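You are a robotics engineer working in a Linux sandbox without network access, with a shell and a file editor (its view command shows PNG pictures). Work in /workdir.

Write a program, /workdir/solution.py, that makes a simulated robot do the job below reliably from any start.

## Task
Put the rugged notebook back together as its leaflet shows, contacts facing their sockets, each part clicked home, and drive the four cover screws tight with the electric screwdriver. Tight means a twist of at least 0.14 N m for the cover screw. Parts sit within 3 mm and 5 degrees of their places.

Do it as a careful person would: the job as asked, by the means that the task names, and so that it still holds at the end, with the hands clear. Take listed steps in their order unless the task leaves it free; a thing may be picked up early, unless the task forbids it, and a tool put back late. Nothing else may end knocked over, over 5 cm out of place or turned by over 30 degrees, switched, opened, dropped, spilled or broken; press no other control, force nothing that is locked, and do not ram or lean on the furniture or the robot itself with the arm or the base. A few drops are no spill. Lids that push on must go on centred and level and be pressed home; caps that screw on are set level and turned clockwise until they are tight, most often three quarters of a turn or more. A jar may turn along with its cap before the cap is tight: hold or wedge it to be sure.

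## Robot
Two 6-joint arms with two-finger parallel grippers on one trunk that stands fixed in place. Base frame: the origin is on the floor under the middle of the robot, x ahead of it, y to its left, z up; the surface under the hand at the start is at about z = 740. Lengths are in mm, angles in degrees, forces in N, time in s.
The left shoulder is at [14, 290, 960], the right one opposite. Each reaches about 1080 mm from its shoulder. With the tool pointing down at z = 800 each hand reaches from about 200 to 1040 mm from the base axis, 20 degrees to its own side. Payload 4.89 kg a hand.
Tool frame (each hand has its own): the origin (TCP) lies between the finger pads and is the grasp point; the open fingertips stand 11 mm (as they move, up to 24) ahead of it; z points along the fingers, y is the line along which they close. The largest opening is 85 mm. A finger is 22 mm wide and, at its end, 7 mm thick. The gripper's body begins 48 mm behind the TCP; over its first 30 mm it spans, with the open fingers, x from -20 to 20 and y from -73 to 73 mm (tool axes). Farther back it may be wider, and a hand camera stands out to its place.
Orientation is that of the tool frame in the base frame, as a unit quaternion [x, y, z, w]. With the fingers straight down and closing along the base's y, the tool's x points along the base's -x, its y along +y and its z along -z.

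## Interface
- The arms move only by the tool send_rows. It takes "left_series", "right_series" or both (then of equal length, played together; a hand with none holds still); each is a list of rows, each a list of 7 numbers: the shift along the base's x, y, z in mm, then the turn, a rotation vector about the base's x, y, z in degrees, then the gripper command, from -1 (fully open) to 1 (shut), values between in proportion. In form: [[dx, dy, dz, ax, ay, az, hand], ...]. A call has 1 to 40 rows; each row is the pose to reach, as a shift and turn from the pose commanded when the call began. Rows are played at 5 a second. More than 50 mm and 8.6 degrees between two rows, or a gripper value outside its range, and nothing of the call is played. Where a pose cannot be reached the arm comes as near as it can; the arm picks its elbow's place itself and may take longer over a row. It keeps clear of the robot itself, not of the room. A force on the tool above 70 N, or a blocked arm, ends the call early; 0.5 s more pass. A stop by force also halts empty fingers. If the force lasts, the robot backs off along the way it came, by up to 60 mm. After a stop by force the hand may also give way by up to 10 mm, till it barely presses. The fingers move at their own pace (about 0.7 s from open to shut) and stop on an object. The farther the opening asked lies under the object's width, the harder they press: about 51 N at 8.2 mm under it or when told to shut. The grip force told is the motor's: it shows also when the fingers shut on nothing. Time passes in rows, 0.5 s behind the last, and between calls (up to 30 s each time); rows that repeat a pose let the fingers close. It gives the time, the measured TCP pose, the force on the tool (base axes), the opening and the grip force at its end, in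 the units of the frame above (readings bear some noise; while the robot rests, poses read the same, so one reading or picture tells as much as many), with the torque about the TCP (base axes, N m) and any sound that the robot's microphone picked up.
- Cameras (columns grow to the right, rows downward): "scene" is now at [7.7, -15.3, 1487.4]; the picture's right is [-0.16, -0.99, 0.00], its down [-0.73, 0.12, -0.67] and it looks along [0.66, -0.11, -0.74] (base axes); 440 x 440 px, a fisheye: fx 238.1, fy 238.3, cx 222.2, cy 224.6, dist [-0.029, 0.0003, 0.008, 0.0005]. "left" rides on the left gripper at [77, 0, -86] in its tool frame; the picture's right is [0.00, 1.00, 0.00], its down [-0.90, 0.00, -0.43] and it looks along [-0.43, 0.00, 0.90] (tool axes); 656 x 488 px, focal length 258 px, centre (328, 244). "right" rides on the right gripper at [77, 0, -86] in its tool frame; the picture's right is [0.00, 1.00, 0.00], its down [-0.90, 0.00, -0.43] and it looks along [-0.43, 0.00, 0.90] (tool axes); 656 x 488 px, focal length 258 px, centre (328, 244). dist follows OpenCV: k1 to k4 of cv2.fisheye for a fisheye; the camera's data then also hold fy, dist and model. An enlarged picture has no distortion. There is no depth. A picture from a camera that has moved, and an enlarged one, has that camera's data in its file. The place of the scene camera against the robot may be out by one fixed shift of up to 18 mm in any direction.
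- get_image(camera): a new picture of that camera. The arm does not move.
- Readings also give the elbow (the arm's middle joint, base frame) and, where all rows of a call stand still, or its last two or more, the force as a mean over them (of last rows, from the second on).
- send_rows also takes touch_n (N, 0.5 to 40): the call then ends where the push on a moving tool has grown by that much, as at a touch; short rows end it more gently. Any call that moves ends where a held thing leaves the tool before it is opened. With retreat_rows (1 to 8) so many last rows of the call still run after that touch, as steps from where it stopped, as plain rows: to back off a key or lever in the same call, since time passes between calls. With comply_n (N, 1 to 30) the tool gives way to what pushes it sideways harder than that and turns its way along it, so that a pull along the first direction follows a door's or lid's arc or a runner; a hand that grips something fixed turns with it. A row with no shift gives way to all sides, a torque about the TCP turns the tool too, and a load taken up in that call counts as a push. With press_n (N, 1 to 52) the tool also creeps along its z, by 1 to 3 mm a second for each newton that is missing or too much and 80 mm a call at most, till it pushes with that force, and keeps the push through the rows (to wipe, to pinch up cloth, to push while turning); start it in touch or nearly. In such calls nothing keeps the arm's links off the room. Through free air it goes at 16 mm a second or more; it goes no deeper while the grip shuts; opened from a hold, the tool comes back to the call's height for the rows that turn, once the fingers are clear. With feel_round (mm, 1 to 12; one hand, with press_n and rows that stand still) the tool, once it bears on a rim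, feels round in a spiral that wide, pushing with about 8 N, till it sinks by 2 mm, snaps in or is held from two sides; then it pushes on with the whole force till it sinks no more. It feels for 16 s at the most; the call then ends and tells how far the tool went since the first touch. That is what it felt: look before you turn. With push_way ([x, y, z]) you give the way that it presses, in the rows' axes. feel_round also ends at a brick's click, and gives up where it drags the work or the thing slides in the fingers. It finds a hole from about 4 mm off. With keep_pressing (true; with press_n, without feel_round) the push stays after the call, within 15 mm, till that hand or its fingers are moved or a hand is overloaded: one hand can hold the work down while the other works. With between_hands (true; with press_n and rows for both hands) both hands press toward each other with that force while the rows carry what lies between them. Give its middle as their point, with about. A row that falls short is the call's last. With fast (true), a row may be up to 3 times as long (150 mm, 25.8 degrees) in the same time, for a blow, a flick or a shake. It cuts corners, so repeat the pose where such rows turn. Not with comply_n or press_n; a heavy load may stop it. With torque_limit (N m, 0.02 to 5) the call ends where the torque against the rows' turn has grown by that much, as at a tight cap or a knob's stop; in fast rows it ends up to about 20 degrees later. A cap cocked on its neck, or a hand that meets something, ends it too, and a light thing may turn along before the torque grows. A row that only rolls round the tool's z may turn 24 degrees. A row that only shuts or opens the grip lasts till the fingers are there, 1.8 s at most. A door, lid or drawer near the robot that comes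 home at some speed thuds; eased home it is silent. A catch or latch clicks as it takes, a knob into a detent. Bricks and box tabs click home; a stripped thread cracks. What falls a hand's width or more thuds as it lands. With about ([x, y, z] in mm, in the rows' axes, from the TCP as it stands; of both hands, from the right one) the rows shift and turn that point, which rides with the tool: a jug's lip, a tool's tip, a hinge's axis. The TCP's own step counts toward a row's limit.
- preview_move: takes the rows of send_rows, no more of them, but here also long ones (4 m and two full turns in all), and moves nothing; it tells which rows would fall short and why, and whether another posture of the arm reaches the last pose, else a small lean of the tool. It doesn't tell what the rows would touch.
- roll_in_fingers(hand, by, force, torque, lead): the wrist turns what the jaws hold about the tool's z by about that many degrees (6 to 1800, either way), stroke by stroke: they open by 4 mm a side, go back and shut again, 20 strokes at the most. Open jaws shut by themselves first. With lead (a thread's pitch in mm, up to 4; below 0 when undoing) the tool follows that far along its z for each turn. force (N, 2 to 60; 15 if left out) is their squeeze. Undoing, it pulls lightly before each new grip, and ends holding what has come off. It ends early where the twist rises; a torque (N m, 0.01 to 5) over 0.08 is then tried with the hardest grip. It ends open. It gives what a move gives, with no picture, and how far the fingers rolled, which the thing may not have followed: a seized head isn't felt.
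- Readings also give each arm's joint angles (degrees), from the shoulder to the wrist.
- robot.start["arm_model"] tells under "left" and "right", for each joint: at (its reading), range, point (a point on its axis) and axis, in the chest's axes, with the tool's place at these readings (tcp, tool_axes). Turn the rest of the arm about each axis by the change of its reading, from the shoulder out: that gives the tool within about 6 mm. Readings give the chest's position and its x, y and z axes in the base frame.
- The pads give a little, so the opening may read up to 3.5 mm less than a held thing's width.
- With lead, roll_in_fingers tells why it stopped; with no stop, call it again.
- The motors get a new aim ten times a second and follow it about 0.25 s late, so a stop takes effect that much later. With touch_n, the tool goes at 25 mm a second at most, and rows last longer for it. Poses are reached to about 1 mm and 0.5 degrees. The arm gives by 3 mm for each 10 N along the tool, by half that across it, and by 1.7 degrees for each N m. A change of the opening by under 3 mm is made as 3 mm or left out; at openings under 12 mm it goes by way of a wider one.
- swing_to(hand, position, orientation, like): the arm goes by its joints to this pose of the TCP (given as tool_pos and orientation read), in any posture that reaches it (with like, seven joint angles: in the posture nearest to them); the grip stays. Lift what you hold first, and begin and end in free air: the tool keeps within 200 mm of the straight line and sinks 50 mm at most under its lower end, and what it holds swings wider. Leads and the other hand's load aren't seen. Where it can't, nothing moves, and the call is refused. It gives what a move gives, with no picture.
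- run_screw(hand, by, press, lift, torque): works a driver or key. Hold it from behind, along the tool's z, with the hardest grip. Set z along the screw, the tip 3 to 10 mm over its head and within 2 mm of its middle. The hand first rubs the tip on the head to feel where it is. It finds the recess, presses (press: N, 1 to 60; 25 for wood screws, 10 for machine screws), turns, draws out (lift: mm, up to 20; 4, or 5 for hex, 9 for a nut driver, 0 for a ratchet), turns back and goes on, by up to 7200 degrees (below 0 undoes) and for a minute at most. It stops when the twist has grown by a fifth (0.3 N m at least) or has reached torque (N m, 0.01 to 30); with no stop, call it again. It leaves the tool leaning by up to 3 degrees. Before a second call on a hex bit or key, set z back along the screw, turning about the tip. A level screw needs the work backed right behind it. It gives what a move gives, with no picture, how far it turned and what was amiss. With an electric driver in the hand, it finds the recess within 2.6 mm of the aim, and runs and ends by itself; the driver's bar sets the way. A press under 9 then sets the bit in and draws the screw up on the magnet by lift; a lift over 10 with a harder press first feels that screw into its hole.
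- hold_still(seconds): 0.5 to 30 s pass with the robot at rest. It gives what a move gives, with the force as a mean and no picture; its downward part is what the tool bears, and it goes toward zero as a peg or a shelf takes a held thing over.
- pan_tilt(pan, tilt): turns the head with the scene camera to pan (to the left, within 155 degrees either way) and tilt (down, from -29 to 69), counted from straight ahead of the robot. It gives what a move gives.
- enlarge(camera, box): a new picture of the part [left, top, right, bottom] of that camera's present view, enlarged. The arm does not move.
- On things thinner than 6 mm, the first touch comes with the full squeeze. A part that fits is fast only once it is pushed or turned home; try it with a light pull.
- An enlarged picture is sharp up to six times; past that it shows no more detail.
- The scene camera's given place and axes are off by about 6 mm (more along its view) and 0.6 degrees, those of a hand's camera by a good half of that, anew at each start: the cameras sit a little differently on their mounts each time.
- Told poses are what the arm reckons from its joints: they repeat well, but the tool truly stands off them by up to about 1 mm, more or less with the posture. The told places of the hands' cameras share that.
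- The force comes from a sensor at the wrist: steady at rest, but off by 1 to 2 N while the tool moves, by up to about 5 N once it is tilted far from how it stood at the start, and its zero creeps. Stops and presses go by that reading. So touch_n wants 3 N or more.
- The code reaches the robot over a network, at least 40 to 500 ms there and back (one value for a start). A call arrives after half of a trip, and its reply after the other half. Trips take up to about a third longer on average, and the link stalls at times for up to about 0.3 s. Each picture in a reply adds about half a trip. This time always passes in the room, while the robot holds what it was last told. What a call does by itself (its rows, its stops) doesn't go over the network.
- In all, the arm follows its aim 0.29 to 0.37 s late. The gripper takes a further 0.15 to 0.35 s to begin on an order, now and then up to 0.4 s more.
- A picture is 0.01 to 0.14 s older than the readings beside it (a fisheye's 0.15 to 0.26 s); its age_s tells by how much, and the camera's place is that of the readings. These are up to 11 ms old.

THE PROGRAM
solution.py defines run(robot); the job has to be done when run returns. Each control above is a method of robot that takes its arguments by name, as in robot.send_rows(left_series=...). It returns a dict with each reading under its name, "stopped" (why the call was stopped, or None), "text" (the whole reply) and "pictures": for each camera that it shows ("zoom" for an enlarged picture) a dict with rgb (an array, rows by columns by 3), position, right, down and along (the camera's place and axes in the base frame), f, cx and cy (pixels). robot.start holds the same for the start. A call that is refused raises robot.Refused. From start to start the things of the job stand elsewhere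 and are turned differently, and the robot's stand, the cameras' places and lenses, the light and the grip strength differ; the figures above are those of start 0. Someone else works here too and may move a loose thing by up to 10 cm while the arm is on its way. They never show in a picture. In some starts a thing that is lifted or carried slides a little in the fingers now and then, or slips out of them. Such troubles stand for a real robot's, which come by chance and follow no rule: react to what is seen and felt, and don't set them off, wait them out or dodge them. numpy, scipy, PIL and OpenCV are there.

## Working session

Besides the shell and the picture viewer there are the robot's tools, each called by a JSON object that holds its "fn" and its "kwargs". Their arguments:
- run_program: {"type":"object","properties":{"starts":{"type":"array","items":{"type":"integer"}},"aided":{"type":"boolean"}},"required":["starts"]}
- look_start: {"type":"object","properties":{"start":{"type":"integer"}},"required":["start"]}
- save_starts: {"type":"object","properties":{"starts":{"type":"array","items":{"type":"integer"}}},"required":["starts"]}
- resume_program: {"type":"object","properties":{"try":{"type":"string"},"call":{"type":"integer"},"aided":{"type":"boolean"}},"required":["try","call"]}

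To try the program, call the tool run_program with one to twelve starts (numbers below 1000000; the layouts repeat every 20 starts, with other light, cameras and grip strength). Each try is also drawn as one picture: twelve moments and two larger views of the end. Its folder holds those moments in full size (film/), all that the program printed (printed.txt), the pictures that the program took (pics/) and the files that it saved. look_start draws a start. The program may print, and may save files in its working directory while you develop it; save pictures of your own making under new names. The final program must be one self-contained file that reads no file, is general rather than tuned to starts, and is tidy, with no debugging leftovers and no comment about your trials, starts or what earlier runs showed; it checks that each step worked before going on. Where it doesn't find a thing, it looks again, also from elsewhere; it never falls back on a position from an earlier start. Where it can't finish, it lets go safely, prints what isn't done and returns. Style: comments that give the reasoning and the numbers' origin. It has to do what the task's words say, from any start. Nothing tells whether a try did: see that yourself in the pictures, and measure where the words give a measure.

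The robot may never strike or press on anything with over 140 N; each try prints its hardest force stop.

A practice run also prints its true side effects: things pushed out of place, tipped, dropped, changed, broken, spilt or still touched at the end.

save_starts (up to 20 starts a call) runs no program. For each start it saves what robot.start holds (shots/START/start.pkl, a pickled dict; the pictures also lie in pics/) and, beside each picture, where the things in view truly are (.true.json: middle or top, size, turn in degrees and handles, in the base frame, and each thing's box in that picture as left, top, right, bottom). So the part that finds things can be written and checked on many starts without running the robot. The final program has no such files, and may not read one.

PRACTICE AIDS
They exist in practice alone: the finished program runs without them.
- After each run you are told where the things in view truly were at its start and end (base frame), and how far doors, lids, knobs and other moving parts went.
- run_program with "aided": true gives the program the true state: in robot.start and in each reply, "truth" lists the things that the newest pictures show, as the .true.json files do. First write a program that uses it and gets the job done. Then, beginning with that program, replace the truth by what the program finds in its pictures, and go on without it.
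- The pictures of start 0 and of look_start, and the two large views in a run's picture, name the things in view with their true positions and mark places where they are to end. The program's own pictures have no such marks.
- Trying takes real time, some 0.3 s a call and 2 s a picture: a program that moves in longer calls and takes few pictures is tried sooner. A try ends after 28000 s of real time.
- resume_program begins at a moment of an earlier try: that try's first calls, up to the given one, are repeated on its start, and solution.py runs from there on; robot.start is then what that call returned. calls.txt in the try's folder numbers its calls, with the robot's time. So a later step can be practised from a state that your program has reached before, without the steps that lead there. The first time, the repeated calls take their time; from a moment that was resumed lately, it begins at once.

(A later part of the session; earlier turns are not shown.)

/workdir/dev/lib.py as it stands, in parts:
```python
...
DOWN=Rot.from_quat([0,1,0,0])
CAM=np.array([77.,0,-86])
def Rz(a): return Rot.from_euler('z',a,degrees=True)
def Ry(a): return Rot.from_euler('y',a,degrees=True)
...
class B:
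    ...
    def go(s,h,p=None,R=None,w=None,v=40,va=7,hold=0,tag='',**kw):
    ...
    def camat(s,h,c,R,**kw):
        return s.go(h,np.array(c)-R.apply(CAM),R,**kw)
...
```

View /tmp/m.png

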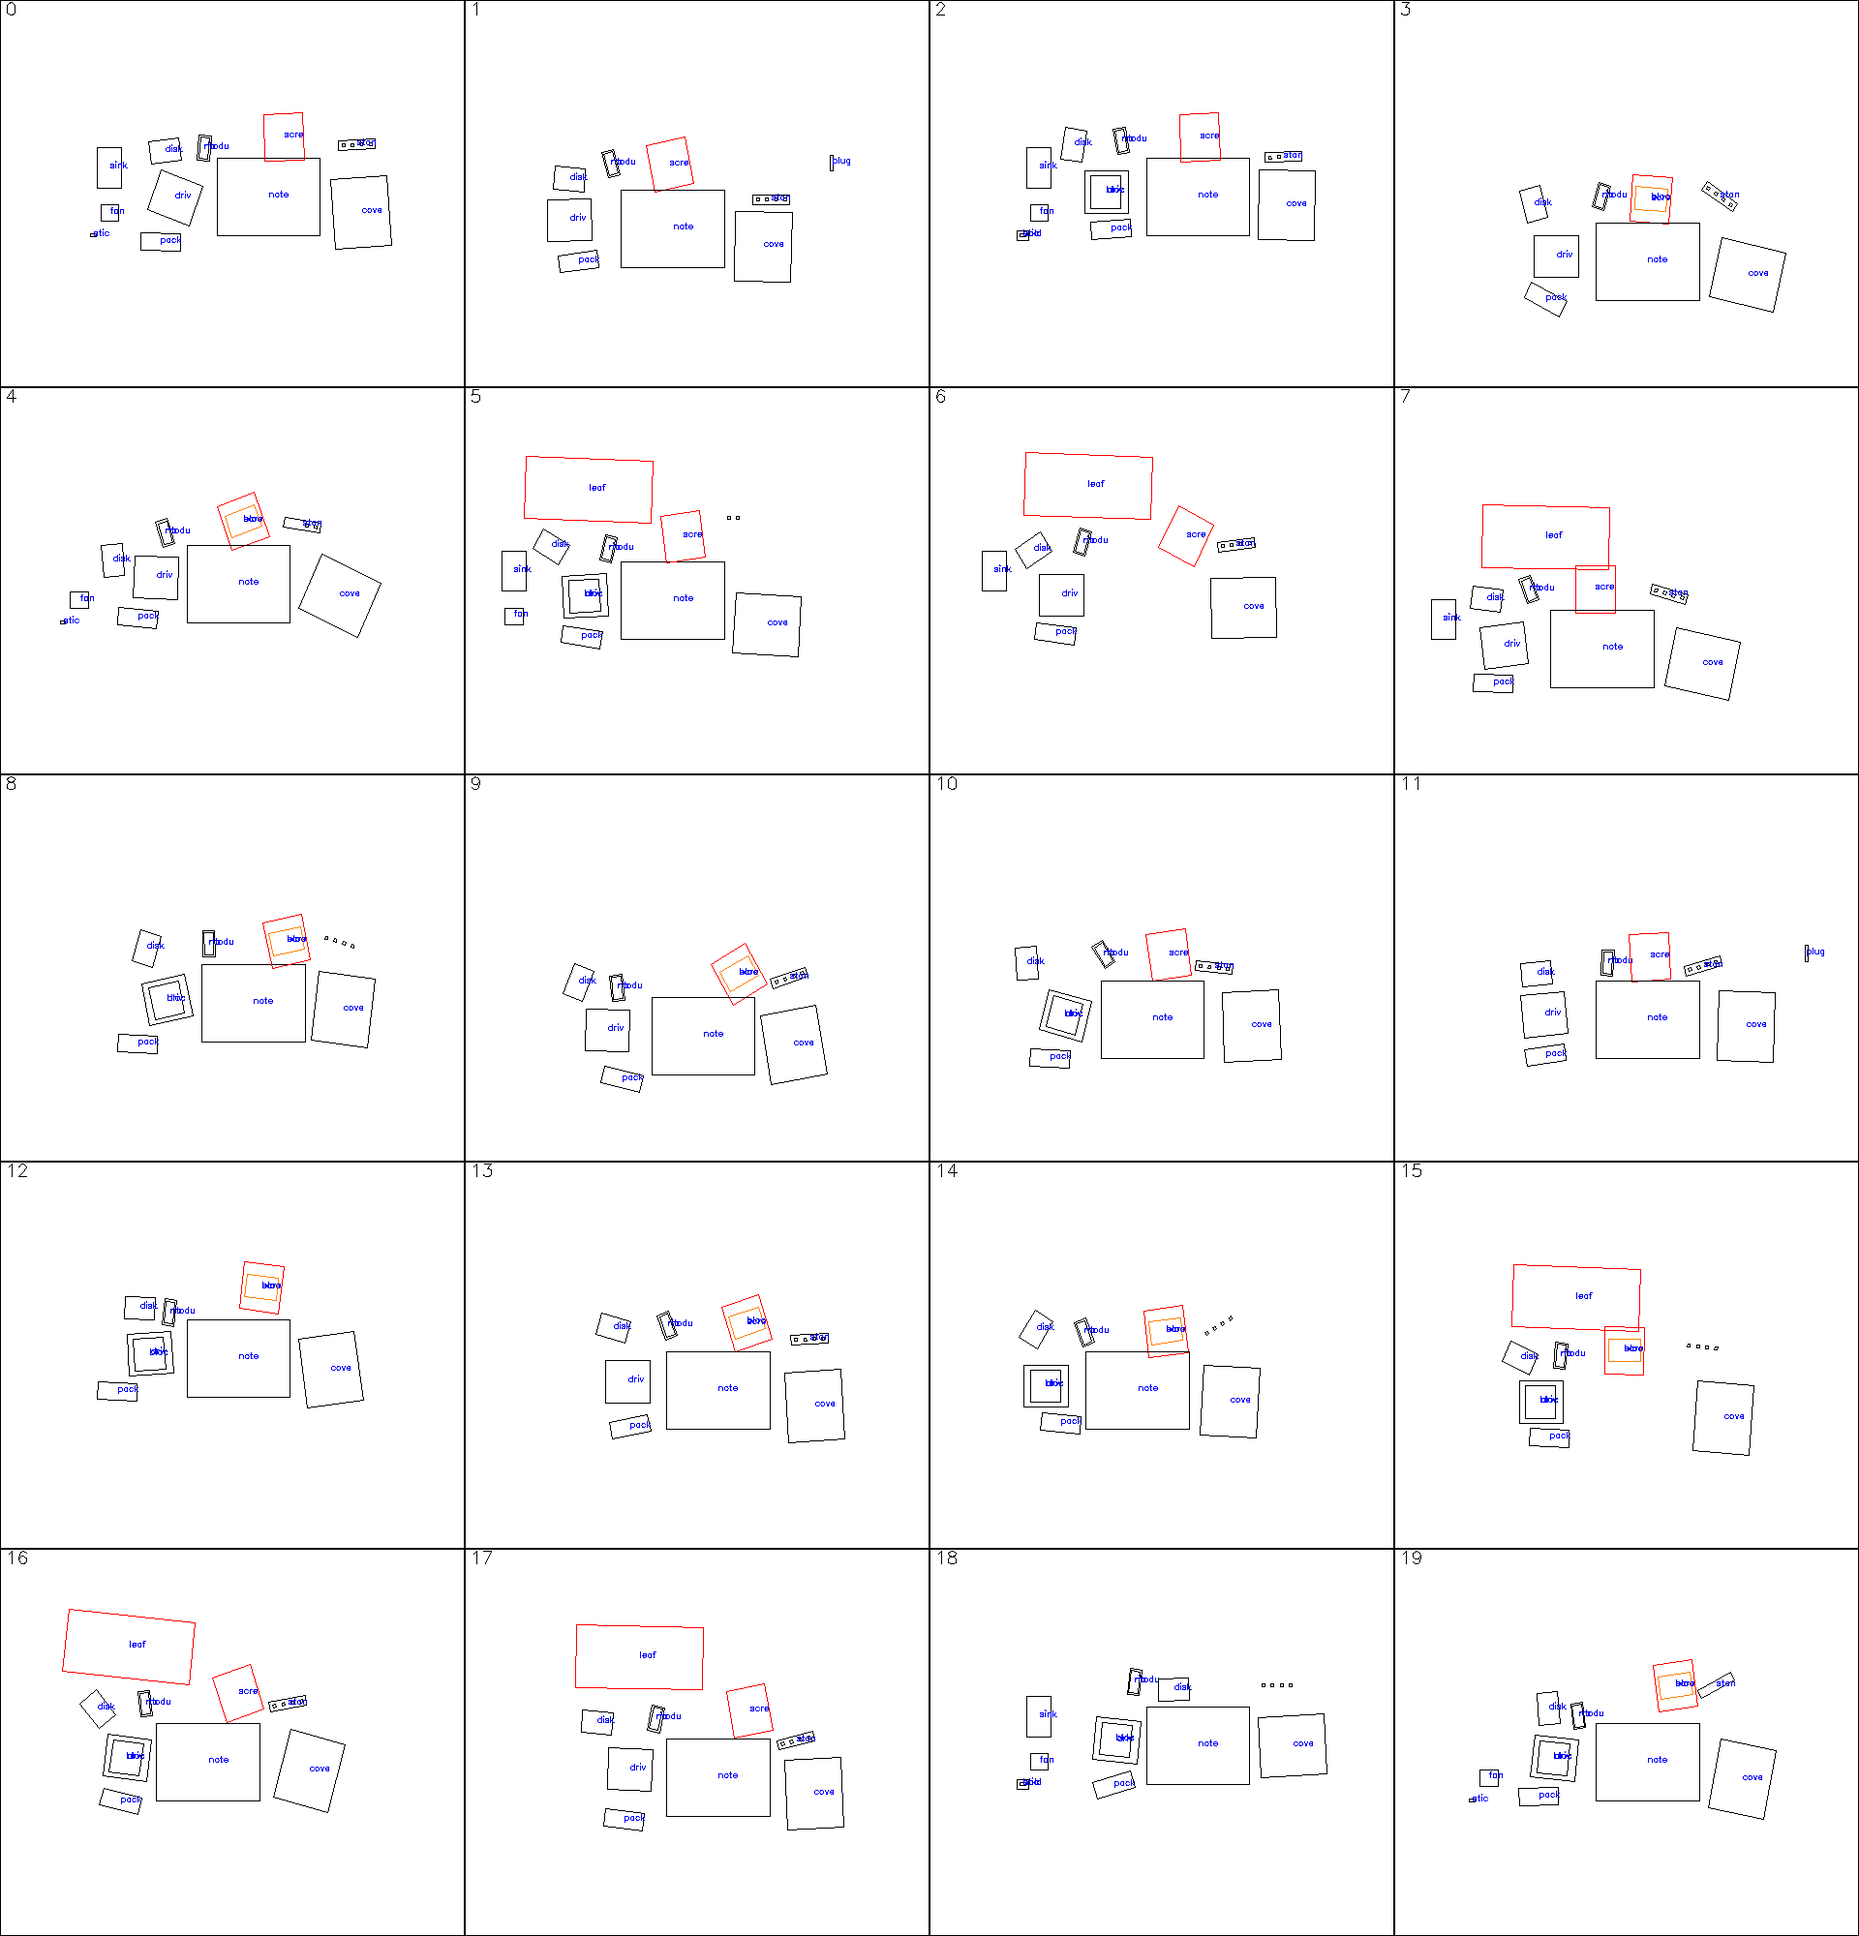

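View /workdir/runs/023_start3/film.png

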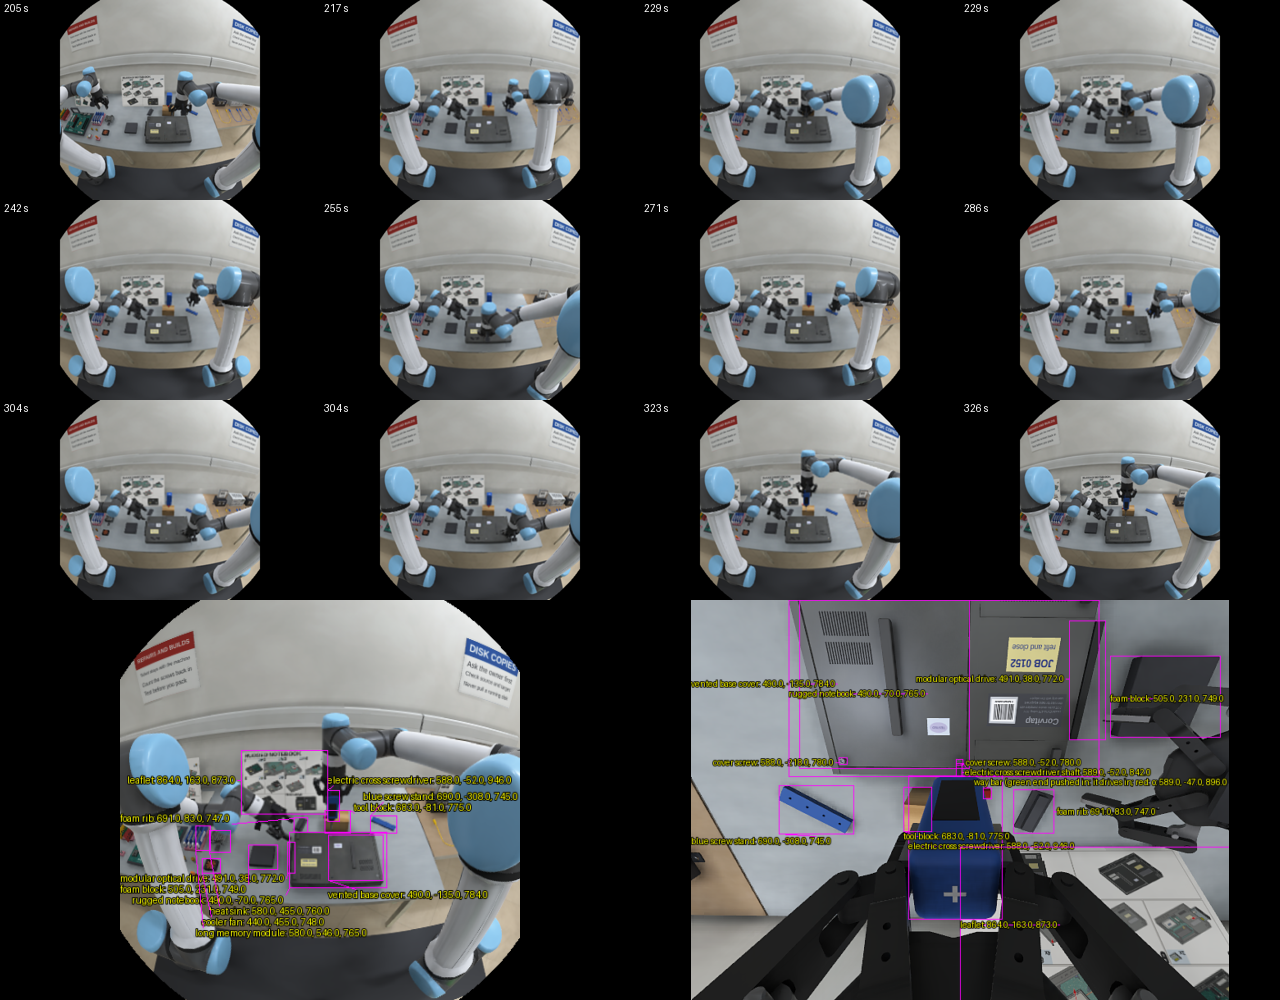

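```bash
cd /workdir; cat runs/023_start3/pics/220_zoom.json; echo; cat > solution.py <<'EOF'
import sys; sys.path.insert(0,'/workdir/dev')
from lib import *
def run(robot):
    b=B(robot); out=[]; T={}
    def keep(tag,h,r,key):
        p=r['pictures'][key]
        for t in r.get('truth',[]):
            if t['name']=='cover screw': T.setdefault('screws',{})[tuple(t['centre'])]=t
            else: T[t['name']]=t
        out.append(dict(tag=tag,h=h,pic=p,tcp=b.p(h),quat=b.st[h+'_orientation'],truth=r.get('truth')))
    def wide(tag,h): keep(tag,h,robot.get_image(camera=h),h)
    def box(tag,h,bx): keep(tag,h,robot.enlarge(camera=h,box=bx),'zoom')
    def zoom(tag,h,P,k):
        R=b.R(h); c=b.p(h)+R.apply(CAM); d=R.inv().apply(np.array(P)-c)
        z=d@[-.429,0,.903]; u=328+258*d[1]/z; v=244+258*(d@[-.903,0,-.429])/z
        w,hh=328/k,244/k
        u=np.clip(u,w,656-w);v=np.clip(v,hh,488-hh)
        box(tag,h,[int(round(x)) for x in (u-w,v-hh,u+w,v+hh)])
    for h,y in (('left',230),('right',-290)):
        p=b.p(h); b.go(h,[p[0],p[1],1114],v=48); b.camat(h,[520,y,1200],DOWN,v=48,hold=1); wide('first',h)
    N=np.array(T['rugged notebook']['centre'],float); Bc=N+[0,-64,0]; Bc[2]=777
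    def cal(h):
        for yaw,tilt,H,k in ((0,0,270,1.9),(90,0,250,1.8),(0,25,260,1.9),(-90,0,250,1.8),(0,-20,240,1.7),(0,0,190,1.35)):
            R=Rz(yaw)*Ry(tilt)*DOWN
            a=np.radians(8-tilt)
            c=Bc+Rz(yaw).apply([-H*np.tan(a),0,H])
            b.camat(h,c,R,v=48,va=8.4,hold=1); zoom(f'cal',h,Bc,k)
    def look(h,name,P,yaw,zg,w,k1,k2):
        R=Rz(yaw)*DOWN
        p=b.p(h); b.go(h,[p[0],p[1],1010],v=48,w=85)
        b.camat(h,[P[0]-50,P[1],1096],DOWN,v=48,va=8.4,hold=1); zoom(name+'1',h,P,k1)
        b.go(h,[P[0],P[1],1010],R,v=48,va=8.4,w=w)
        b.go(h,[P[0],P[1],zg],R,v=48,hold=1); zoom(name+'2',h,P,k2)
    sym=lambda a:(a+90)%180-90
    for h,dy in (('left',250),('right',-300)):
        b.camat(h,[N[0]-50,N[1]+dy,1200],DOWN,v=48,hold=1); wide('zonew',h); box('zone',h,[135,0,521,287])
        if h=='left': b.go(h,[450,520,1114],v=48)
    h='right'; cal(h)
    t=T['vented base cover']; look(h,'cover',t['centre'],sym(t['yaw']+90),860,85,2,1.1)
    t=T['blue screw stand']; look(h,'stand',t['centre'][:2]+[760],0,860,85,5,2.7)
    t=T['electric cross screwdriver']; look(h,'driver',t['centre'][:2]+[960],sym(t['yaw']),1005,85,4,2.5)
    b.go(h,[450,-520,1114],DOWN,v=48)
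    h='left'; b.go(h,[*Bc[:2],1050],v=48); cal(h)
    t=T['short memory module']; look(h,'memory',t['centre'],sym(t['yaw']+90),820,44,6,4)
    t=T['tabbed hard disk']; look(h,'disk',t['centre'],sym(t['yaw']),830,85,5,2.5)
    t=T['flat battery pack']; look(h,'battery',t['centre'],sym(t['yaw']),830,85,4,2)
    t=T['modular optical drive']; look(h,'drive',t['centre'],sym(t['yaw']),860,85,3,1.6)
    pickle.dump((T,out),open('survey.pkl','wb'))
EOF
```

```text
{"position": [512.2, -51.2, 1075.8], "right": [-0.0031, 1.0, -0.0025], "down": [0.9029, 0.0039, 0.4297], "along": [0.4297, -0.0009, -0.9029], "f": 1535.7, "cx": 325.0, "cy": 523.7, "age_s": 0.018}
```

{"fn": "run_program", "kwargs": {"starts": [0,2,4,5,7,9,10,14,16,18], "aided": true}}

```text
start 0: the program ran to its end; ended at 107 s after 81 calls; force stops 0; side effects: none; picture: runs/026_start0/film.png
truly, at the start (base frame, mm): short memory module middle [841.0, 93.0, 756.0], turned -94.0 degrees; tabbed hard disk middle [832.0, 223.0, 749.0], turned -82.0 degrees; flat battery pack middle [549.0, 237.0, 748.0], turned -91.0 degrees; modular optical drive middle [686.0, 190.0, 771.0], turned 160.0 degrees; vented base cover middle [641.0, -426.0, 747.0], turned -86.0 degrees; cover screw middle [850.0, -367.0, 752.0], turned -88.0 degrees; cover screw middle [851.0, -397.0, 752.0], turned -88.0 degrees; cover screw middle [852.0, -427.0, 752.0], turned -88.0 degrees; cover screw middle [853.0, -457.0, 752.0], turned -88.0 degrees; rugged notebook middle [690.0, -120.0, 765.0], turned -90.0 degrees; foam rib middle [841.0, 93.0, 747.0], turned -94.0 degrees; blue screw stand middle [851.0, -412.0, 745.0], turned -88.0 degrees; electric cross screwdriver middle [875.0, -170.0, 899.0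], turned -88.0 degrees; cooler fan middle [640.0, 405.0, 748.0], turned -90.0 degrees; boot stick middle [570.0, 460.0, 767.0], turned -90.0 degrees; heat sink middle [780.0, 405.0, 760.0], turned -90.0 degrees
truly, at the end (base frame, mm): short memory module middle [841.0, 93.0, 756.0], turned -94.0 degrees; tabbed hard disk middle [832.0, 223.0, 749.0], turned -82.0 degrees; flat battery pack middle [549.0, 237.0, 748.0], turned -91.0 degrees; modular optical drive middle [686.0, 190.0, 771.0], turned 160.0 degrees; vented base cover middle [641.0, -426.0, 747.0], turned -86.0 degrees; cover screw middle [851.0, -397.0, 752.0], turned -88.0 degrees; cover screw middle [853.0, -457.0, 752.0], turned -88.0 degrees; foam block middle [687.0, 192.0, 749.0], turned -110.0 degrees; foam rib middle [841.0, 93.0, 747.0], turned -94.0 degrees; cooler fan middle [640.0, 405.0, 748.0], turned -90.0 degrees; heat sink middle [780.0, 405.0, 760.0], turned -90.0 degrees; boot stick middle [570.0, 460.0, 767.0], turned -90.0 degrees; rugged notebook middle [690.0, -120.0, 765.0], turned -90.0 degrees; stick holder middle [570.0, 460.0, 747.0], turned -90.0 degrees; thumb nut middle [650.0, 500.0, 755.0], turned -90.0 degrees; leaflet middle [1023.0, 159.0, 873.0], turned -96.0 degrees
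truly, parts that move: way bar (green end pushed in: it drives in; red: o slides from -5 (shut) to 5 (open) mm: 5 at the start, 5 to 5 on the way, 5 at the end; electric cross screwdriver shaft turns from 0 (shut) to 360 (open) degrees: 0 at the start, 0 to 0 on the way, 0 at the end

start 2: the program ran to its end; ended at 125 s after 81 calls; force stops 0; side effects: none; picture: runs/026_start2/film.png
truly, at the start (base frame, mm): short memory module middle [864.0, 134.0, 756.0], turned -80.0 degrees; tabbed hard disk middle [851.0, 291.0, 749.0], turned -9.0 degrees; flat battery pack middle [588.0, 168.0, 748.0], turned -86.0 degrees; modular optical drive middle [705.0, 182.0, 771.0], turned 180.0 degrees; vented base cover middle [664.0, -412.0, 747.0], turned -91.0 degrees; cover screw middle [812.0, -357.0, 752.0], turned -88.0 degrees; cover screw middle [813.0, -387.0, 752.0], turned -88.0 degrees; foam block middle [705.0, 185.0, 749.0], turned -90.0 degrees; rugged notebook middle [690.0, -120.0, 765.0], turned -90.0 degrees; cooler fan middle [640.0, 405.0, 748.0], turned -90.0 degrees; boot stick middle [570.0, 460.0, 767.0], turned -90.0 degrees; foam rib middle [864.0, 134.0, 747.0], turned -80.0 degrees; blue screw stand middle [814.0, -402.0, 745.0], turned -88.0 degrees; stick holder middle [570.0, 460.0, 747.0], turned -90.0 degrees; electric cross screwdriver middle [874.0, -126.0, 899.0], turned -88.0 degrees; heat sink middle [780.0, 405.0, 760.0], turned -90.0 degrees
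truly, at the end (base frame, mm): short memory module middle [864.0, 134.0, 756.0], turned -80.0 degrees; tabbed hard disk middle [851.0, 291.0, 749.0], turned -9.0 degrees; flat battery pack middle [588.0, 168.0, 748.0], turned -86.0 degrees; modular optical drive middle [705.0, 182.0, 771.0], turned 180.0 degrees; vented base cover middle [664.0, -412.0, 747.0], turned -91.0 degrees; cover screw middle [812.0, -357.0, 752.0], turned -88.0 degrees; cover screw middle [813.0, -387.0, 752.0], turned -88.0 degrees; cover screw middle [814.0, -417.0, 752.0], turned -88.0 degrees; cover screw middle [815.0, -447.0, 752.0], turned -88.0 degrees; foam block middle [705.0, 185.0, 749.0], turned -90.0 degrees; foam rib middle [864.0, 134.0, 747.0], turned -80.0 degrees; heat sink middle [780.0, 405.0, 760.0], turned -90.0 degrees; cooler fan middle [640.0, 405.0, 748.0], turned -90.0 degrees; rugged notebook middle [690.0, -120.0, 765.0], turned -90.0 degrees; boot stick middle [570.0, 460.0, 767.0], turned -90.0 degrees; stick holder middle [570.0, 460.0, 747.0], turned -90.0 degrees
truly, parts that move: way bar (green end pushed in: it drives in; red: o slides from -5 (shut) to 5 (open) mm: 5 at the start, 5 to 5 on the way, 5 at the end; electric cross screwdriver shaft turns from 0 (shut) to 360 (open) degrees: 0 at the start, 0 to 0 on the way, 0 at the end

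start 4: the program ran to its end; ended at 117 s after 81 calls; force stops 0; side effects: none; picture: runs/026_start4/film.png
truly, at the start (base frame, mm): short memory module middle [848.0, 222.0, 756.0], turned -73.0 degrees; tabbed hard disk middle [763.0, 394.0, 749.0], turned -176.0 degrees; flat battery pack middle [584.0, 313.0, 748.0], turned -95.0 degrees; modular optical drive middle [710.0, 252.0, 771.0], turned 178.0 degrees; vented base cover middle [653.0, -355.0, 747.0], turned -25.0 degrees; cover screw middle [871.0, -246.0, 752.0], turned -99.0 degrees; cover screw middle [866.0, -275.0, 752.0], turned -99.0 degrees; electric cross screwdriver middle [884.0, -36.0, 899.0], turned -70.0 degrees; blue screw stand middle [873.0, -231.0, 745.0], turned -99.0 degrees; way bar (green end pushed in: it drives in; red: o middle [879.0, -38.0, 848.0], slid to 5.0 (shut -5.0, open 5.0); cooler fan middle [640.0, 505.0, 748.0], turned -90.0 degrees; boot stick middle [570.0, 560.0, 767.0], turned -90.0 degrees; electric cross screwdriver shaft middle [884.0, -36.0, 795.0], turned to 0.0 degrees (shut 0.0, open 360.0); rugged notebook middle [690.0, -20.0, 765.0], turned -90.0 degrees; foam rib middle [848.0, 222.0, 747.0], turned -73.0 degrees; tool block middle [884.0, -36.0, 775.0], turned -70.0 degrees
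truly, at the end (base frame, mm): short memory module middle [848.0, 222.0, 756.0], turned -73.0 degrees; tabbed hard disk middle [763.0, 394.0, 749.0], turned -176.0 degrees; flat battery pack middle [584.0, 313.0, 748.0], turned -95.0 degrees; modular optical drive middle [710.0, 252.0, 771.0], turned 178.0 degrees; vented base cover middle [653.0, -355.0, 747.0], turned -25.0 degrees; cover screw middle [871.0, -246.0, 752.0], turned -99.0 degrees; foam rib middle [848.0, 222.0, 747.0], turned -73.0 degrees; rugged notebook middle [690.0, -20.0, 765.0], turned -90.0 degrees; heat sink middle [780.0, 505.0, 760.0], turned -90.0 degrees; cooler fan middle [640.0, 505.0, 748.0], turned -90.0 degrees; way bar (green end pushed in: it drives in; red: o middle [879.0, -38.0, 848.0], slid to 5.0 (shut -5.0, open 5.0); electric cross screwdriver middle [884.0, -36.0, 899.0], turned -70.0 degrees; leaflet middle [1054.0, 190.0, 873.0], turned -90.0 degrees; electric cross screwdriver shaft middle [884.0, -36.0, 795.0], turned to 0.0 degrees (shut 0.0, open 360.0); tool block middle [884.0, -36.0, 775.0], turned -70.0 degrees; boot stick middle [570.0, 560.0, 767.0], turned -90.0 degrees
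truly, parts that move: way bar (green end pushed in: it drives in; red: o slides from -5 (shut) to 5 (open) mm: 5 at the start, 5 to 5 on the way, 5 at the end; electric cross screwdriver shaft turns from 0 (shut) to 360 (open) degrees: 0 at the start, 0 to 0 on the way, 0 at the end

start 5: the program ran to its end; ended at 105 s after 81 calls; force stops 0; side effects: none; picture: runs/026_start5/film.png
truly, at the start (base frame, mm): short memory module middle [799.0, 294.0, 756.0], turned -104.0 degrees; tabbed hard disk middle [806.0, 483.0, 749.0], turned -121.0 degrees; flat battery pack middle [525.0, 382.0, 748.0], turned -99.0 degrees; modular optical drive middle [653.0, 370.0, 771.0], turned -177.0 degrees; vented base cover middle [564.0, -231.0, 747.0], turned 177.0 degrees; cover screw middle [896.0, -105.0, 752.0], turned -90.0 degrees; cover screw middle [896.0, -135.0, 752.0], turned -90.0 degrees; foam block middle [653.0, 372.0, 749.0], turned -87.0 degrees; foam rib middle [799.0, 294.0, 747.0], turned -104.0 degrees; rugged notebook middle [640.0, 80.0, 765.0], turned -90.0 degrees; electric cross screwdriver middle [836.0, 46.0, 899.0], turned -82.0 degrees; way bar (green end pushed in: it drives in; red: o middle [831.0, 45.0, 848.0], slid to 5.0 (shut -5.0, open 5.0); leaflet middle [982.0, 358.0, 873.0], turned -92.0 degrees; heat sink middle [730.0, 605.0, 760.0], turned -90.0 degrees; cooler fan middle [590.0, 605.0, 748.0], turned -90.0 degrees; electric cross screwdriver shaft middle [836.0, 46.0, 795.0], turned to 0.0 degrees (shut 0.0, open 360.0)
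truly, at the end (base frame, mm): short memory module middle [799.0, 294.0, 756.0], turned -104.0 degrees; tabbed hard disk middle [806.0, 483.0, 749.0], turned -121.0 degrees; flat battery pack middle [525.0, 382.0, 748.0], turned -99.0 degrees; modular optical drive middle [653.0, 370.0, 771.0], turned -177.0 degrees; vented base cover middle [564.0, -231.0, 747.0], turned 177.0 degrees; foam rib middle [799.0, 294.0, 747.0], turned -104.0 degrees; heat sink middle [730.0, 605.0, 760.0], turned -90.0 degrees; cooler fan middle [590.0, 605.0, 748.0], turned -90.0 degrees; rugged notebook middle [640.0, 80.0, 765.0], turned -90.0 degrees; leaflet middle [982.0, 358.0, 873.0], turned -92.0 degrees; boot stick middle [520.0, 660.0, 767.0], turned -90.0 degrees; stick holder middle [520.0, 660.0, 747.0], turned -90.0 degrees; long memory module middle [730.0, 696.0, 765.0], turned -90.0 degrees; thumb nut middle [600.0, 700.0, 755.0], turned -90.0 degrees; way bar (green end pushed in: it drives in; red: o middle [831.0, 45.0, 848.0], slid to 5.0 (shut -5.0, open 5.0); long memory module middle [730.0, 722.0, 765.0], turned -90.0 degrees
truly, parts that move: way bar (green end pushed in: it drives in; red: o slides from -5 (shut) to 5 (open) mm: 5 at the start, 5 to 5 on the way, 5 at the end; electric cross screwdriver shaft turns from 0 (shut) to 360 (open) degrees: 0 at the start, 0 to 0 on the way, 0 at the end

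start 7: the program ran to its end; ended at 118 s after 81 calls; force stops 0; side effects: none; picture: runs/026_start7/film.png
truly, at the start (base frame, mm): short memory module middle [673.0, 323.0, 756.0], turned -70.0 degrees; tabbed hard disk middle [642.0, 462.0, 749.0], turned -97.0 degrees; flat battery pack middle [381.0, 441.0, 748.0], turned 89.0 degrees; modular optical drive middle [498.0, 405.0, 771.0], turned -173.0 degrees; vented base cover middle [442.0, -250.0, 747.0], turned -12.0 degrees; cover screw middle [670.0, -97.0, 752.0], turned -105.0 degrees; cover screw middle [662.0, -126.0, 752.0], turned -105.0 degrees; cover screw middle [654.0, -155.0, 752.0], turned -105.0 degrees; cover screw middle [647.0, -184.0, 752.0], turned -105.0 degrees; foam rib middle [673.0, 323.0, 747.0], turned -70.0 degrees; leaflet middle [834.0, 267.0, 873.0], turned -91.0 degrees; blue screw stand middle [658.0, -140.0, 745.0], turned -105.0 degrees; electric cross screwdriver middle [674.0, 103.0, 899.0], turned -90.0 degrees; heat sink middle [580.0, 605.0, 760.0], turned -90.0 degrees; way bar (green end pushed in: it drives in; red: o middle [670.0, 103.0, 848.0], slid to 5.0 (shut -5.0, open 5.0); rugged notebook middle [490.0, 80.0, 765.0], turned -90.0 degrees
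truly, at the end (base frame, mm): short memory module middle [673.0, 323.0, 756.0], turned -70.0 degrees; tabbed hard disk middle [642.0, 462.0, 749.0], turned -97.0 degrees; flat battery pack middle [381.0, 441.0, 748.0], turned 89.0 degrees; modular optical drive middle [498.0, 405.0, 771.0], turned -173.0 degrees; vented base cover middle [442.0, -250.0, 747.0], turned -12.0 degrees; cover screw middle [647.0, -184.0, 752.0], turned -105.0 degrees; foam rib middle [673.0, 323.0, 747.0], turned -70.0 degrees; cooler fan middle [440.0, 605.0, 748.0], turned -90.0 degrees; heat sink middle [580.0, 605.0, 760.0], turned -90.0 degrees; boot stick middle [370.0, 660.0, 767.0], turned -90.0 degrees; stick holder middle [370.0, 660.0, 747.0], turned -90.0 degrees; thumb nut middle [450.0, 700.0, 755.0], turned -90.0 degrees; long memory module middle [580.0, 696.0, 765.0], turned -90.0 degrees; rugged notebook middle [490.0, 80.0, 765.0], turned -90.0 degrees; long memory module middle [580.0, 722.0, 765.0], turned -90.0 degrees; way bar (green end pushed in: it drives in; red: o middle [670.0, 103.0, 848.0], slid to 5.0 (shut -5.0, open 5.0)
truly, parts that move: way bar (green end pushed in: it drives in; red: o slides from -5 (shut) to 5 (open) mm: 5 at the start, 5 to 5 on the way, 5 at the end; electric cross screwdriver shaft turns from 0 (shut) to 360 (open) degrees: 0 at the start, 0 to 0 on the way, 0 at the end

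start 9: the program crashed; ended at 7 s after 6 calls; force stops 0; side effects: none; picture: runs/026_start9/film.png
truly, at the start (base frame, mm): short memory module middle [638.0, 264.0, 756.0], turned -84.0 degrees; tabbed hard disk middle [655.0, 392.0, 749.0], turned 158.0 degrees; flat battery pack middle [355.0, 248.0, 748.0], turned 77.0 degrees; modular optical drive middle [507.0, 296.0, 771.0], turned 179.0 degrees; vented base cover middle [461.0, -319.0, 747.0], turned -80.0 degrees; cover screw middle [656.0, -263.0, 752.0], turned -72.0 degrees; cover screw middle [665.0, -291.0, 752.0], turned -72.0 degrees; cover screw middle [674.0, -320.0, 752.0], turned -72.0 degrees; cover screw middle [683.0, -348.0, 752.0], turned -72.0 degrees; electric cross screwdriver middle [681.0, -140.0, 899.0], turned -60.0 degrees; way bar (green end pushed in: it drives in; red: o middle [677.0, -142.0, 848.0], slid to 5.0 (shut -5.0, open 5.0); blue screw stand middle [669.0, -305.0, 745.0], turned -72.0 degrees; electric cross screwdriver shaft middle [681.0, -139.0, 795.0], turned to 0.0 degrees (shut 0.0, open 360.0); tool block middle [682.0, -139.0, 775.0], turned -60.0 degrees; rugged notebook middle [490.0, -20.0, 765.0], turned -90.0 degrees; foam rib middle [638.0, 264.0, 747.0], turned -84.0 degrees
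truly, at the end (base frame, mm): short memory module middle [638.0, 264.0, 756.0], turned -84.0 degrees; tabbed hard disk middle [655.0, 392.0, 749.0], turned 158.0 degrees; flat battery pack middle [355.0, 248.0, 748.0], turned 77.0 degrees; modular optical drive middle [507.0, 296.0, 771.0], turned 179.0 degrees; vented base cover middle [461.0, -319.0, 747.0], turned -80.0 degrees; cover screw middle [656.0, -263.0, 752.0], turned -72.0 degrees; cover screw middle [665.0, -291.0, 752.0], turned -72.0 degrees; cover screw middle [674.0, -320.0, 752.0], turned -72.0 degrees; cover screw middle [683.0, -348.0, 752.0], turned -72.0 degrees; electric cross screwdriver middle [681.0, -140.0, 899.0], turned -60.0 degrees; way bar (green end pushed in: it drives in; red: o middle [677.0, -142.0, 848.0], slid to 5.0 (shut -5.0, open 5.0); electric cross screwdriver shaft middle [681.0, -139.0, 795.0], turned to 0.0 degrees (shut 0.0, open 360.0); foam rib middle [638.0, 264.0, 747.0], turned -84.0 degrees; blue screw stand middle [669.0, -305.0, 745.0], turned -72.0 degrees; tool block middle [682.0, -139.0, 775.0], turned -60.0 degrees; leaflet middle [842.0, 172.0, 873.0], turned -86.0 degrees
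truly, parts that move: way bar (green end pushed in: it drives in; red: o slides from -5 (shut) to 5 (open) mm: 5 at the start, 5 to 5 on the way, 5 at the end; electric cross screwdriver shaft turns from 0 (shut) to 360 (open) degrees: 0 at the start, 0 to 0 on the way, 0 at the end
Traceback (most recent call last):
  File "solution.py", line 21, in run
    N=np.array(T['rugged notebook']['centre'],float); Bc=N+[0,-64,0]; Bc[2]=777
               ~^^^^^^^^^^^^^^^^^^^
KeyError: 'rugged notebook'

start 10: the program ran to its end; ended at 142 s after 81 calls; force stops 0; side effects: none; picture: runs/026_start10/film.png
truly, at the start (base frame, mm): short memory module middle [742.0, 193.0, 756.0], turned -58.0 degrees; tabbed hard disk middle [714.0, 447.0, 749.0], turned -176.0 degrees; flat battery pack middle [419.0, 370.0, 748.0], turned -93.0 degrees; modular optical drive middle [552.0, 319.0, 771.0], turned 165.0 degrees; vented base cover middle [520.0, -297.0, 747.0], turned -88.0 degrees; cover screw middle [707.0, -128.0, 752.0], turned -96.0 degrees; cover screw middle [704.0, -158.0, 752.0], turned -96.0 degrees; cover screw middle [701.0, -188.0, 752.0], turned -96.0 degrees; cover screw middle [698.0, -218.0, 752.0], turned -96.0 degrees; foam block middle [553.0, 321.0, 749.0], turned -105.0 degrees; electric cross screwdriver middle [740.0, -23.0, 899.0], turned -82.0 degrees; way bar (green end pushed in: it drives in; red: o middle [735.0, -24.0, 848.0], slid to 5.0 (shut -5.0, open 5.0); blue screw stand middle [702.0, -173.0, 745.0], turned -96.0 degrees; foam rib middle [742.0, 193.0, 747.0], turned -58.0 degrees; electric cross screwdriver shaft middle [741.0, -23.0, 795.0], turned to 0.0 degrees (shut 0.0, open 360.0); rugged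 notebook middle [540.0, 30.0, 765.0], turned -90.0 degrees
truly, at the end (base frame, mm): short memory module middle [742.0, 193.0, 756.0], turned -58.0 degrees; tabbed hard disk middle [714.0, 447.0, 749.0], turned -176.0 degrees; flat battery pack middle [419.0, 370.0, 748.0], turned -93.0 degrees; modular optical drive middle [552.0, 319.0, 771.0], turned 165.0 degrees; vented base cover middle [520.0, -297.0, 747.0], turned -88.0 degrees; foam rib middle [742.0, 193.0, 747.0], turned -58.0 degrees; heat sink middle [630.0, 555.0, 760.0], turned -90.0 degrees; cooler fan middle [490.0, 555.0, 748.0], turned -90.0 degrees; rugged notebook middle [540.0, 30.0, 765.0], turned -90.0 degrees; boot stick middle [420.0, 610.0, 767.0], turned -90.0 degrees; stick holder middle [420.0, 610.0, 747.0], turned -90.0 degrees; long memory module middle [630.0, 646.0, 765.0], turned -90.0 degrees; thumb nut middle [500.0, 650.0, 755.0], turned -90.0 degrees; leaflet middle [908.0, 290.0, 873.0], turned -88.0 degrees; long memory module middle [630.0, 672.0, 765.0], turned -90.0 degrees; way bar (green end pushed in: it drives in; red: o middle [735.0, -24.0, 848.0], slid to 5.0 (shut -5.0, open 5.0)
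truly, parts that move: way bar (green end pushed in: it drives in; red: o slides from -5 (shut) to 5 (open) mm: 5 at the start, 5 to 5 on the way, 5 at the end; electric cross screwdriver shaft turns from 0 (shut) to 360 (open) degrees: 0 at the start, 0 to 0 on the way, 0 at the end

start 14: the program ran to its end; ended at 130 s after 81 calls; force stops 0; side effects: none; picture: runs/026_start14/film.png
truly, at the start (base frame, mm): short memory module middle [770.0, 257.0, 756.0], turned -69.0 degrees; tabbed hard disk middle [780.0, 415.0, 749.0], turned 148.0 degrees; flat battery pack middle [488.0, 333.0, 748.0], turned 85.0 degrees; modular optical drive middle [605.0, 382.0, 771.0], turned 180.0 degrees; vented base cover middle [556.0, -225.0, 747.0], turned -93.0 degrees; cover screw middle [768.0, -150.0, 752.0], turned -59.0 degrees; cover screw middle [783.0, -175.0, 752.0], turned -59.0 degrees; cover screw middle [798.0, -201.0, 752.0], turned -59.0 degrees; cover screw middle [814.0, -227.0, 752.0], turned -59.0 degrees; electric cross screwdriver middle [773.0, -14.0, 899.0], turned -83.0 degrees; rugged notebook middle [590.0, 80.0, 765.0], turned -90.0 degrees; way bar (green end pushed in: it drives in; red: o middle [769.0, -15.0, 848.0], slid to 5.0 (shut -5.0, open 5.0); foam rib middle [770.0, 257.0, 747.0], turned -69.0 degrees; foam block middle [605.0, 385.0, 749.0], turned -90.0 degrees; electric cross screwdriver shaft middle [774.0, -14.0, 795.0], turned to 0.0 degrees (shut 0.0, open 360.0); tool block middle [774.0, -14.0, 775.0], turned -83.0 degrees
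truly, at the end (base frame, mm): short memory module middle [770.0, 257.0, 756.0], turned -69.0 degrees; tabbed hard disk middle [780.0, 415.0, 749.0], turned 148.0 degrees; flat battery pack middle [488.0, 333.0, 748.0], turned 85.0 degrees; modular optical drive middle [605.0, 382.0, 771.0], turned 180.0 degrees; vented base cover middle [556.0, -225.0, 747.0], turned -93.0 degrees; foam rib middle [770.0, 257.0, 747.0], turned -69.0 degrees; heat sink middle [680.0, 605.0, 760.0], turned -90.0 degrees; cooler fan middle [540.0, 605.0, 748.0], turned -90.0 degrees; rugged notebook middle [590.0, 80.0, 765.0], turned -90.0 degrees; boot stick middle [470.0, 660.0, 767.0], turned -90.0 degrees; stick holder middle [470.0, 660.0, 747.0], turned -90.0 degrees; long memory module middle [680.0, 696.0, 765.0], turned -90.0 degrees; thumb nut middle [550.0, 700.0, 755.0], turned -90.0 degrees; long memory module middle [680.0, 722.0, 765.0], turned -90.0 degrees; leaflet middle [970.0, 284.0, 873.0], turned -90.0 degrees; memory holder middle [680.0, 735.0, 746.0], turned -90.0 degrees
truly, parts that move: way bar (green end pushed in: it drives in; red: o slides from -5 (shut) to 5 (open) mm: 5 at the start, 5 to 5 on the way, 5 at the end; electric cross screwdriver shaft turns from 0 (shut) to 360 (open) degrees: 0 at the start, 0 to 0 on the way, 0 at the end

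start 16: the program ran to its end; ended at 132 s after 81 calls; force stops 0; side effects: none; picture: runs/026_start16/film.png
truly, at the start (base frame, mm): short memory module middle [820.0, 288.0, 756.0], turned -84.0 degrees; tabbed hard disk middle [803.0, 445.0, 749.0], turned 39.0 degrees; flat battery pack middle [517.0, 369.0, 748.0], turned 76.0 degrees; modular optical drive middle [652.0, 347.0, 771.0], turned 172.0 degrees; vented base cover middle [611.0, -254.0, 747.0], turned -105.0 degrees; cover screw middle [813.0, -139.0, 752.0], turned -81.0 degrees; cover screw middle [818.0, -169.0, 752.0], turned -81.0 degrees; cover screw middle [823.0, -198.0, 752.0], turned -81.0 degrees; cover screw middle [827.0, -228.0, 752.0], turned -81.0 degrees; foam block middle [652.0, 350.0, 749.0], turned -98.0 degrees; rugged notebook middle [640.0, 80.0, 765.0], turned -90.0 degrees; foam rib middle [820.0, 288.0, 747.0], turned -84.0 degrees; electric cross screwdriver middle [852.0, -20.0, 899.0], turned -71.0 degrees; blue screw stand middle [820.0, -183.0, 745.0], turned -81.0 degrees; way bar (green end pushed in: it drives in; red: o middle [847.0, -22.0, 848.0], slid to 5.0 (shut -5.0, open 5.0); leaflet middle [996.0, 342.0, 873.0], turned -96.0 degrees
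truly, at the end (base frame, mm): short memory module middle [820.0, 288.0, 756.0], turned -84.0 degrees; tabbed hard disk middle [803.0, 445.0, 749.0], turned 39.0 degrees; flat battery pack middle [517.0, 369.0, 748.0], turned 76.0 degrees; modular optical drive middle [652.0, 347.0, 771.0], turned 172.0 degrees; vented base cover middle [611.0, -254.0, 747.0], turned -105.0 degrees; cover screw middle [818.0, -169.0, 752.0], turned -81.0 degrees; cover screw middle [823.0, -198.0, 752.0], turned -81.0 degrees; cover screw middle [827.0, -228.0, 752.0], turned -81.0 degrees; foam rib middle [820.0, 288.0, 747.0], turned -84.0 degrees; rugged notebook middle [640.0, 80.0, 765.0], turned -90.0 degrees; heat sink middle [730.0, 605.0, 760.0], turned -90.0 degrees; cooler fan middle [590.0, 605.0, 748.0], turned -90.0 degrees; leaflet middle [996.0, 342.0, 873.0], turned -96.0 degrees; boot stick middle [520.0, 660.0, 767.0], turned -90.0 degrees; stick holder middle [520.0, 660.0, 747.0], turned -90.0 degrees; long memory module middle [730.0, 696.0, 765.0], turned -90.0 degrees
truly, parts that move: way bar (green end pushed in: it drives in; red: o slides from -5 (shut) to 5 (open) mm: 5 at the start, 5 to 5 on the way, 5 at the end; electric cross screwdriver shaft turns from 0 (shut) to 360 (open) degrees: 0 at the start, 0 to 0 on the way, 0 at the end

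start 18: the program ran to its end; ended at 101 s after 81 calls; force stops 0; side effects: none; picture: runs/026_start18/film.png
truly, at the start (base frame, mm): short memory module middle [887.0, 90.0, 756.0], turned -97.0 degrees; tabbed hard disk middle [863.0, -39.0, 749.0], turned 92.0 degrees; flat battery pack middle [568.0, 158.0, 748.0], turned -74.0 degrees; modular optical drive middle [706.0, 149.0, 771.0], turned 174.0 degrees; vented base cover middle [689.0, -432.0, 747.0], turned -177.0 degrees; cover screw middle [878.0, -336.0, 752.0], turned -90.0 degrees; cover screw middle [878.0, -366.0, 752.0], turned -90.0 degrees; cover screw middle [877.0, -396.0, 752.0], turned -90.0 degrees; cover screw middle [877.0, -426.0, 752.0], turned -90.0 degrees; foam block middle [707.0, 152.0, 749.0], turned -96.0 degrees; cooler fan middle [640.0, 405.0, 748.0], turned -90.0 degrees; heat sink middle [780.0, 405.0, 760.0], turned -90.0 degrees; foam rib middle [887.0, 90.0, 747.0], turned -97.0 degrees; rugged notebook middle [690.0, -120.0, 765.0], turned -90.0 degrees; boot stick middle [570.0, 460.0, 767.0], turned -90.0 degrees; stick holder middle [570.0, 460.0, 747.0], turned -90.0 degrees
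truly, at the end (base frame, mm): short memory module middle [887.0, 90.0, 756.0], turned -97.0 degrees; tabbed hard disk middle [863.0, -39.0, 749.0], turned 92.0 degrees; flat battery pack middle [568.0, 158.0, 748.0], turned -74.0 degrees; modular optical drive middle [706.0, 149.0, 771.0], turned 174.0 degrees; vented base cover middle [689.0, -432.0, 747.0], turned -177.0 degrees; cover screw middle [877.0, -426.0, 752.0], turned -90.0 degrees; foam block middle [707.0, 152.0, 749.0], turned -96.0 degrees; foam rib middle [887.0, 90.0, 747.0], turned -97.0 degrees; rugged notebook middle [690.0, -120.0, 765.0], turned -90.0 degrees; heat sink middle [780.0, 405.0, 760.0], turned -90.0 degrees; cooler fan middle [640.0, 405.0, 748.0], turned -90.0 degrees; leaflet middle [1061.0, 115.0, 873.0], turned -93.0 degrees; boot stick middle [570.0, 460.0, 767.0], turned -90.0 degrees; stick holder middle [570.0, 460.0, 747.0], turned -90.0 degrees; long memory module middle [780.0, 496.0, 765.0], turned -90.0 degrees; thumb nut middle [650.0, 500.0, 755.0], turned -90.0 degrees
truly, parts that move: way bar (green end pushed in: it drives in; red: o slides from -5 (shut) to 5 (open) mm: 5 at the start, 5 to 5 on the way, 5 at the end; electric cross screwdriver shaft turns from 0 (shut) to 360 (open) degrees: 0 at the start, 0 to 0 on the way, 0 at the end
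```

```bash
cd /workdir; ls runs; grep -l -i "reach\|stopped" runs/02[6-9]*/log.txt runs/03*/log.txt
```

```text
002_start1
003_start5
004_start5
005_start3
006_start1
006_start12
006_start3
007_start3
008_start3
009_start3
010_start3
011_start3
012_start3
013_start3
014_start3
015_start3
016_start3
017_start3
018_start3
019_start3
020_start3
021_start3
022_start3
023_start3
024_start3
025_start3
026_start0
026_start10
026_start14
026_start16
026_start18
026_start2
026_start4
026_start5
026_start7
026_start9
runs/026_start0/log.txt
runs/026_start16/log.txt
runs/026_start18/log.txt
runs/026_start2/log.txt
runs/026_start4/log.txt
runs/026_start5/log.txtgrep: runs/03*/log.txt: No such file or directory
```

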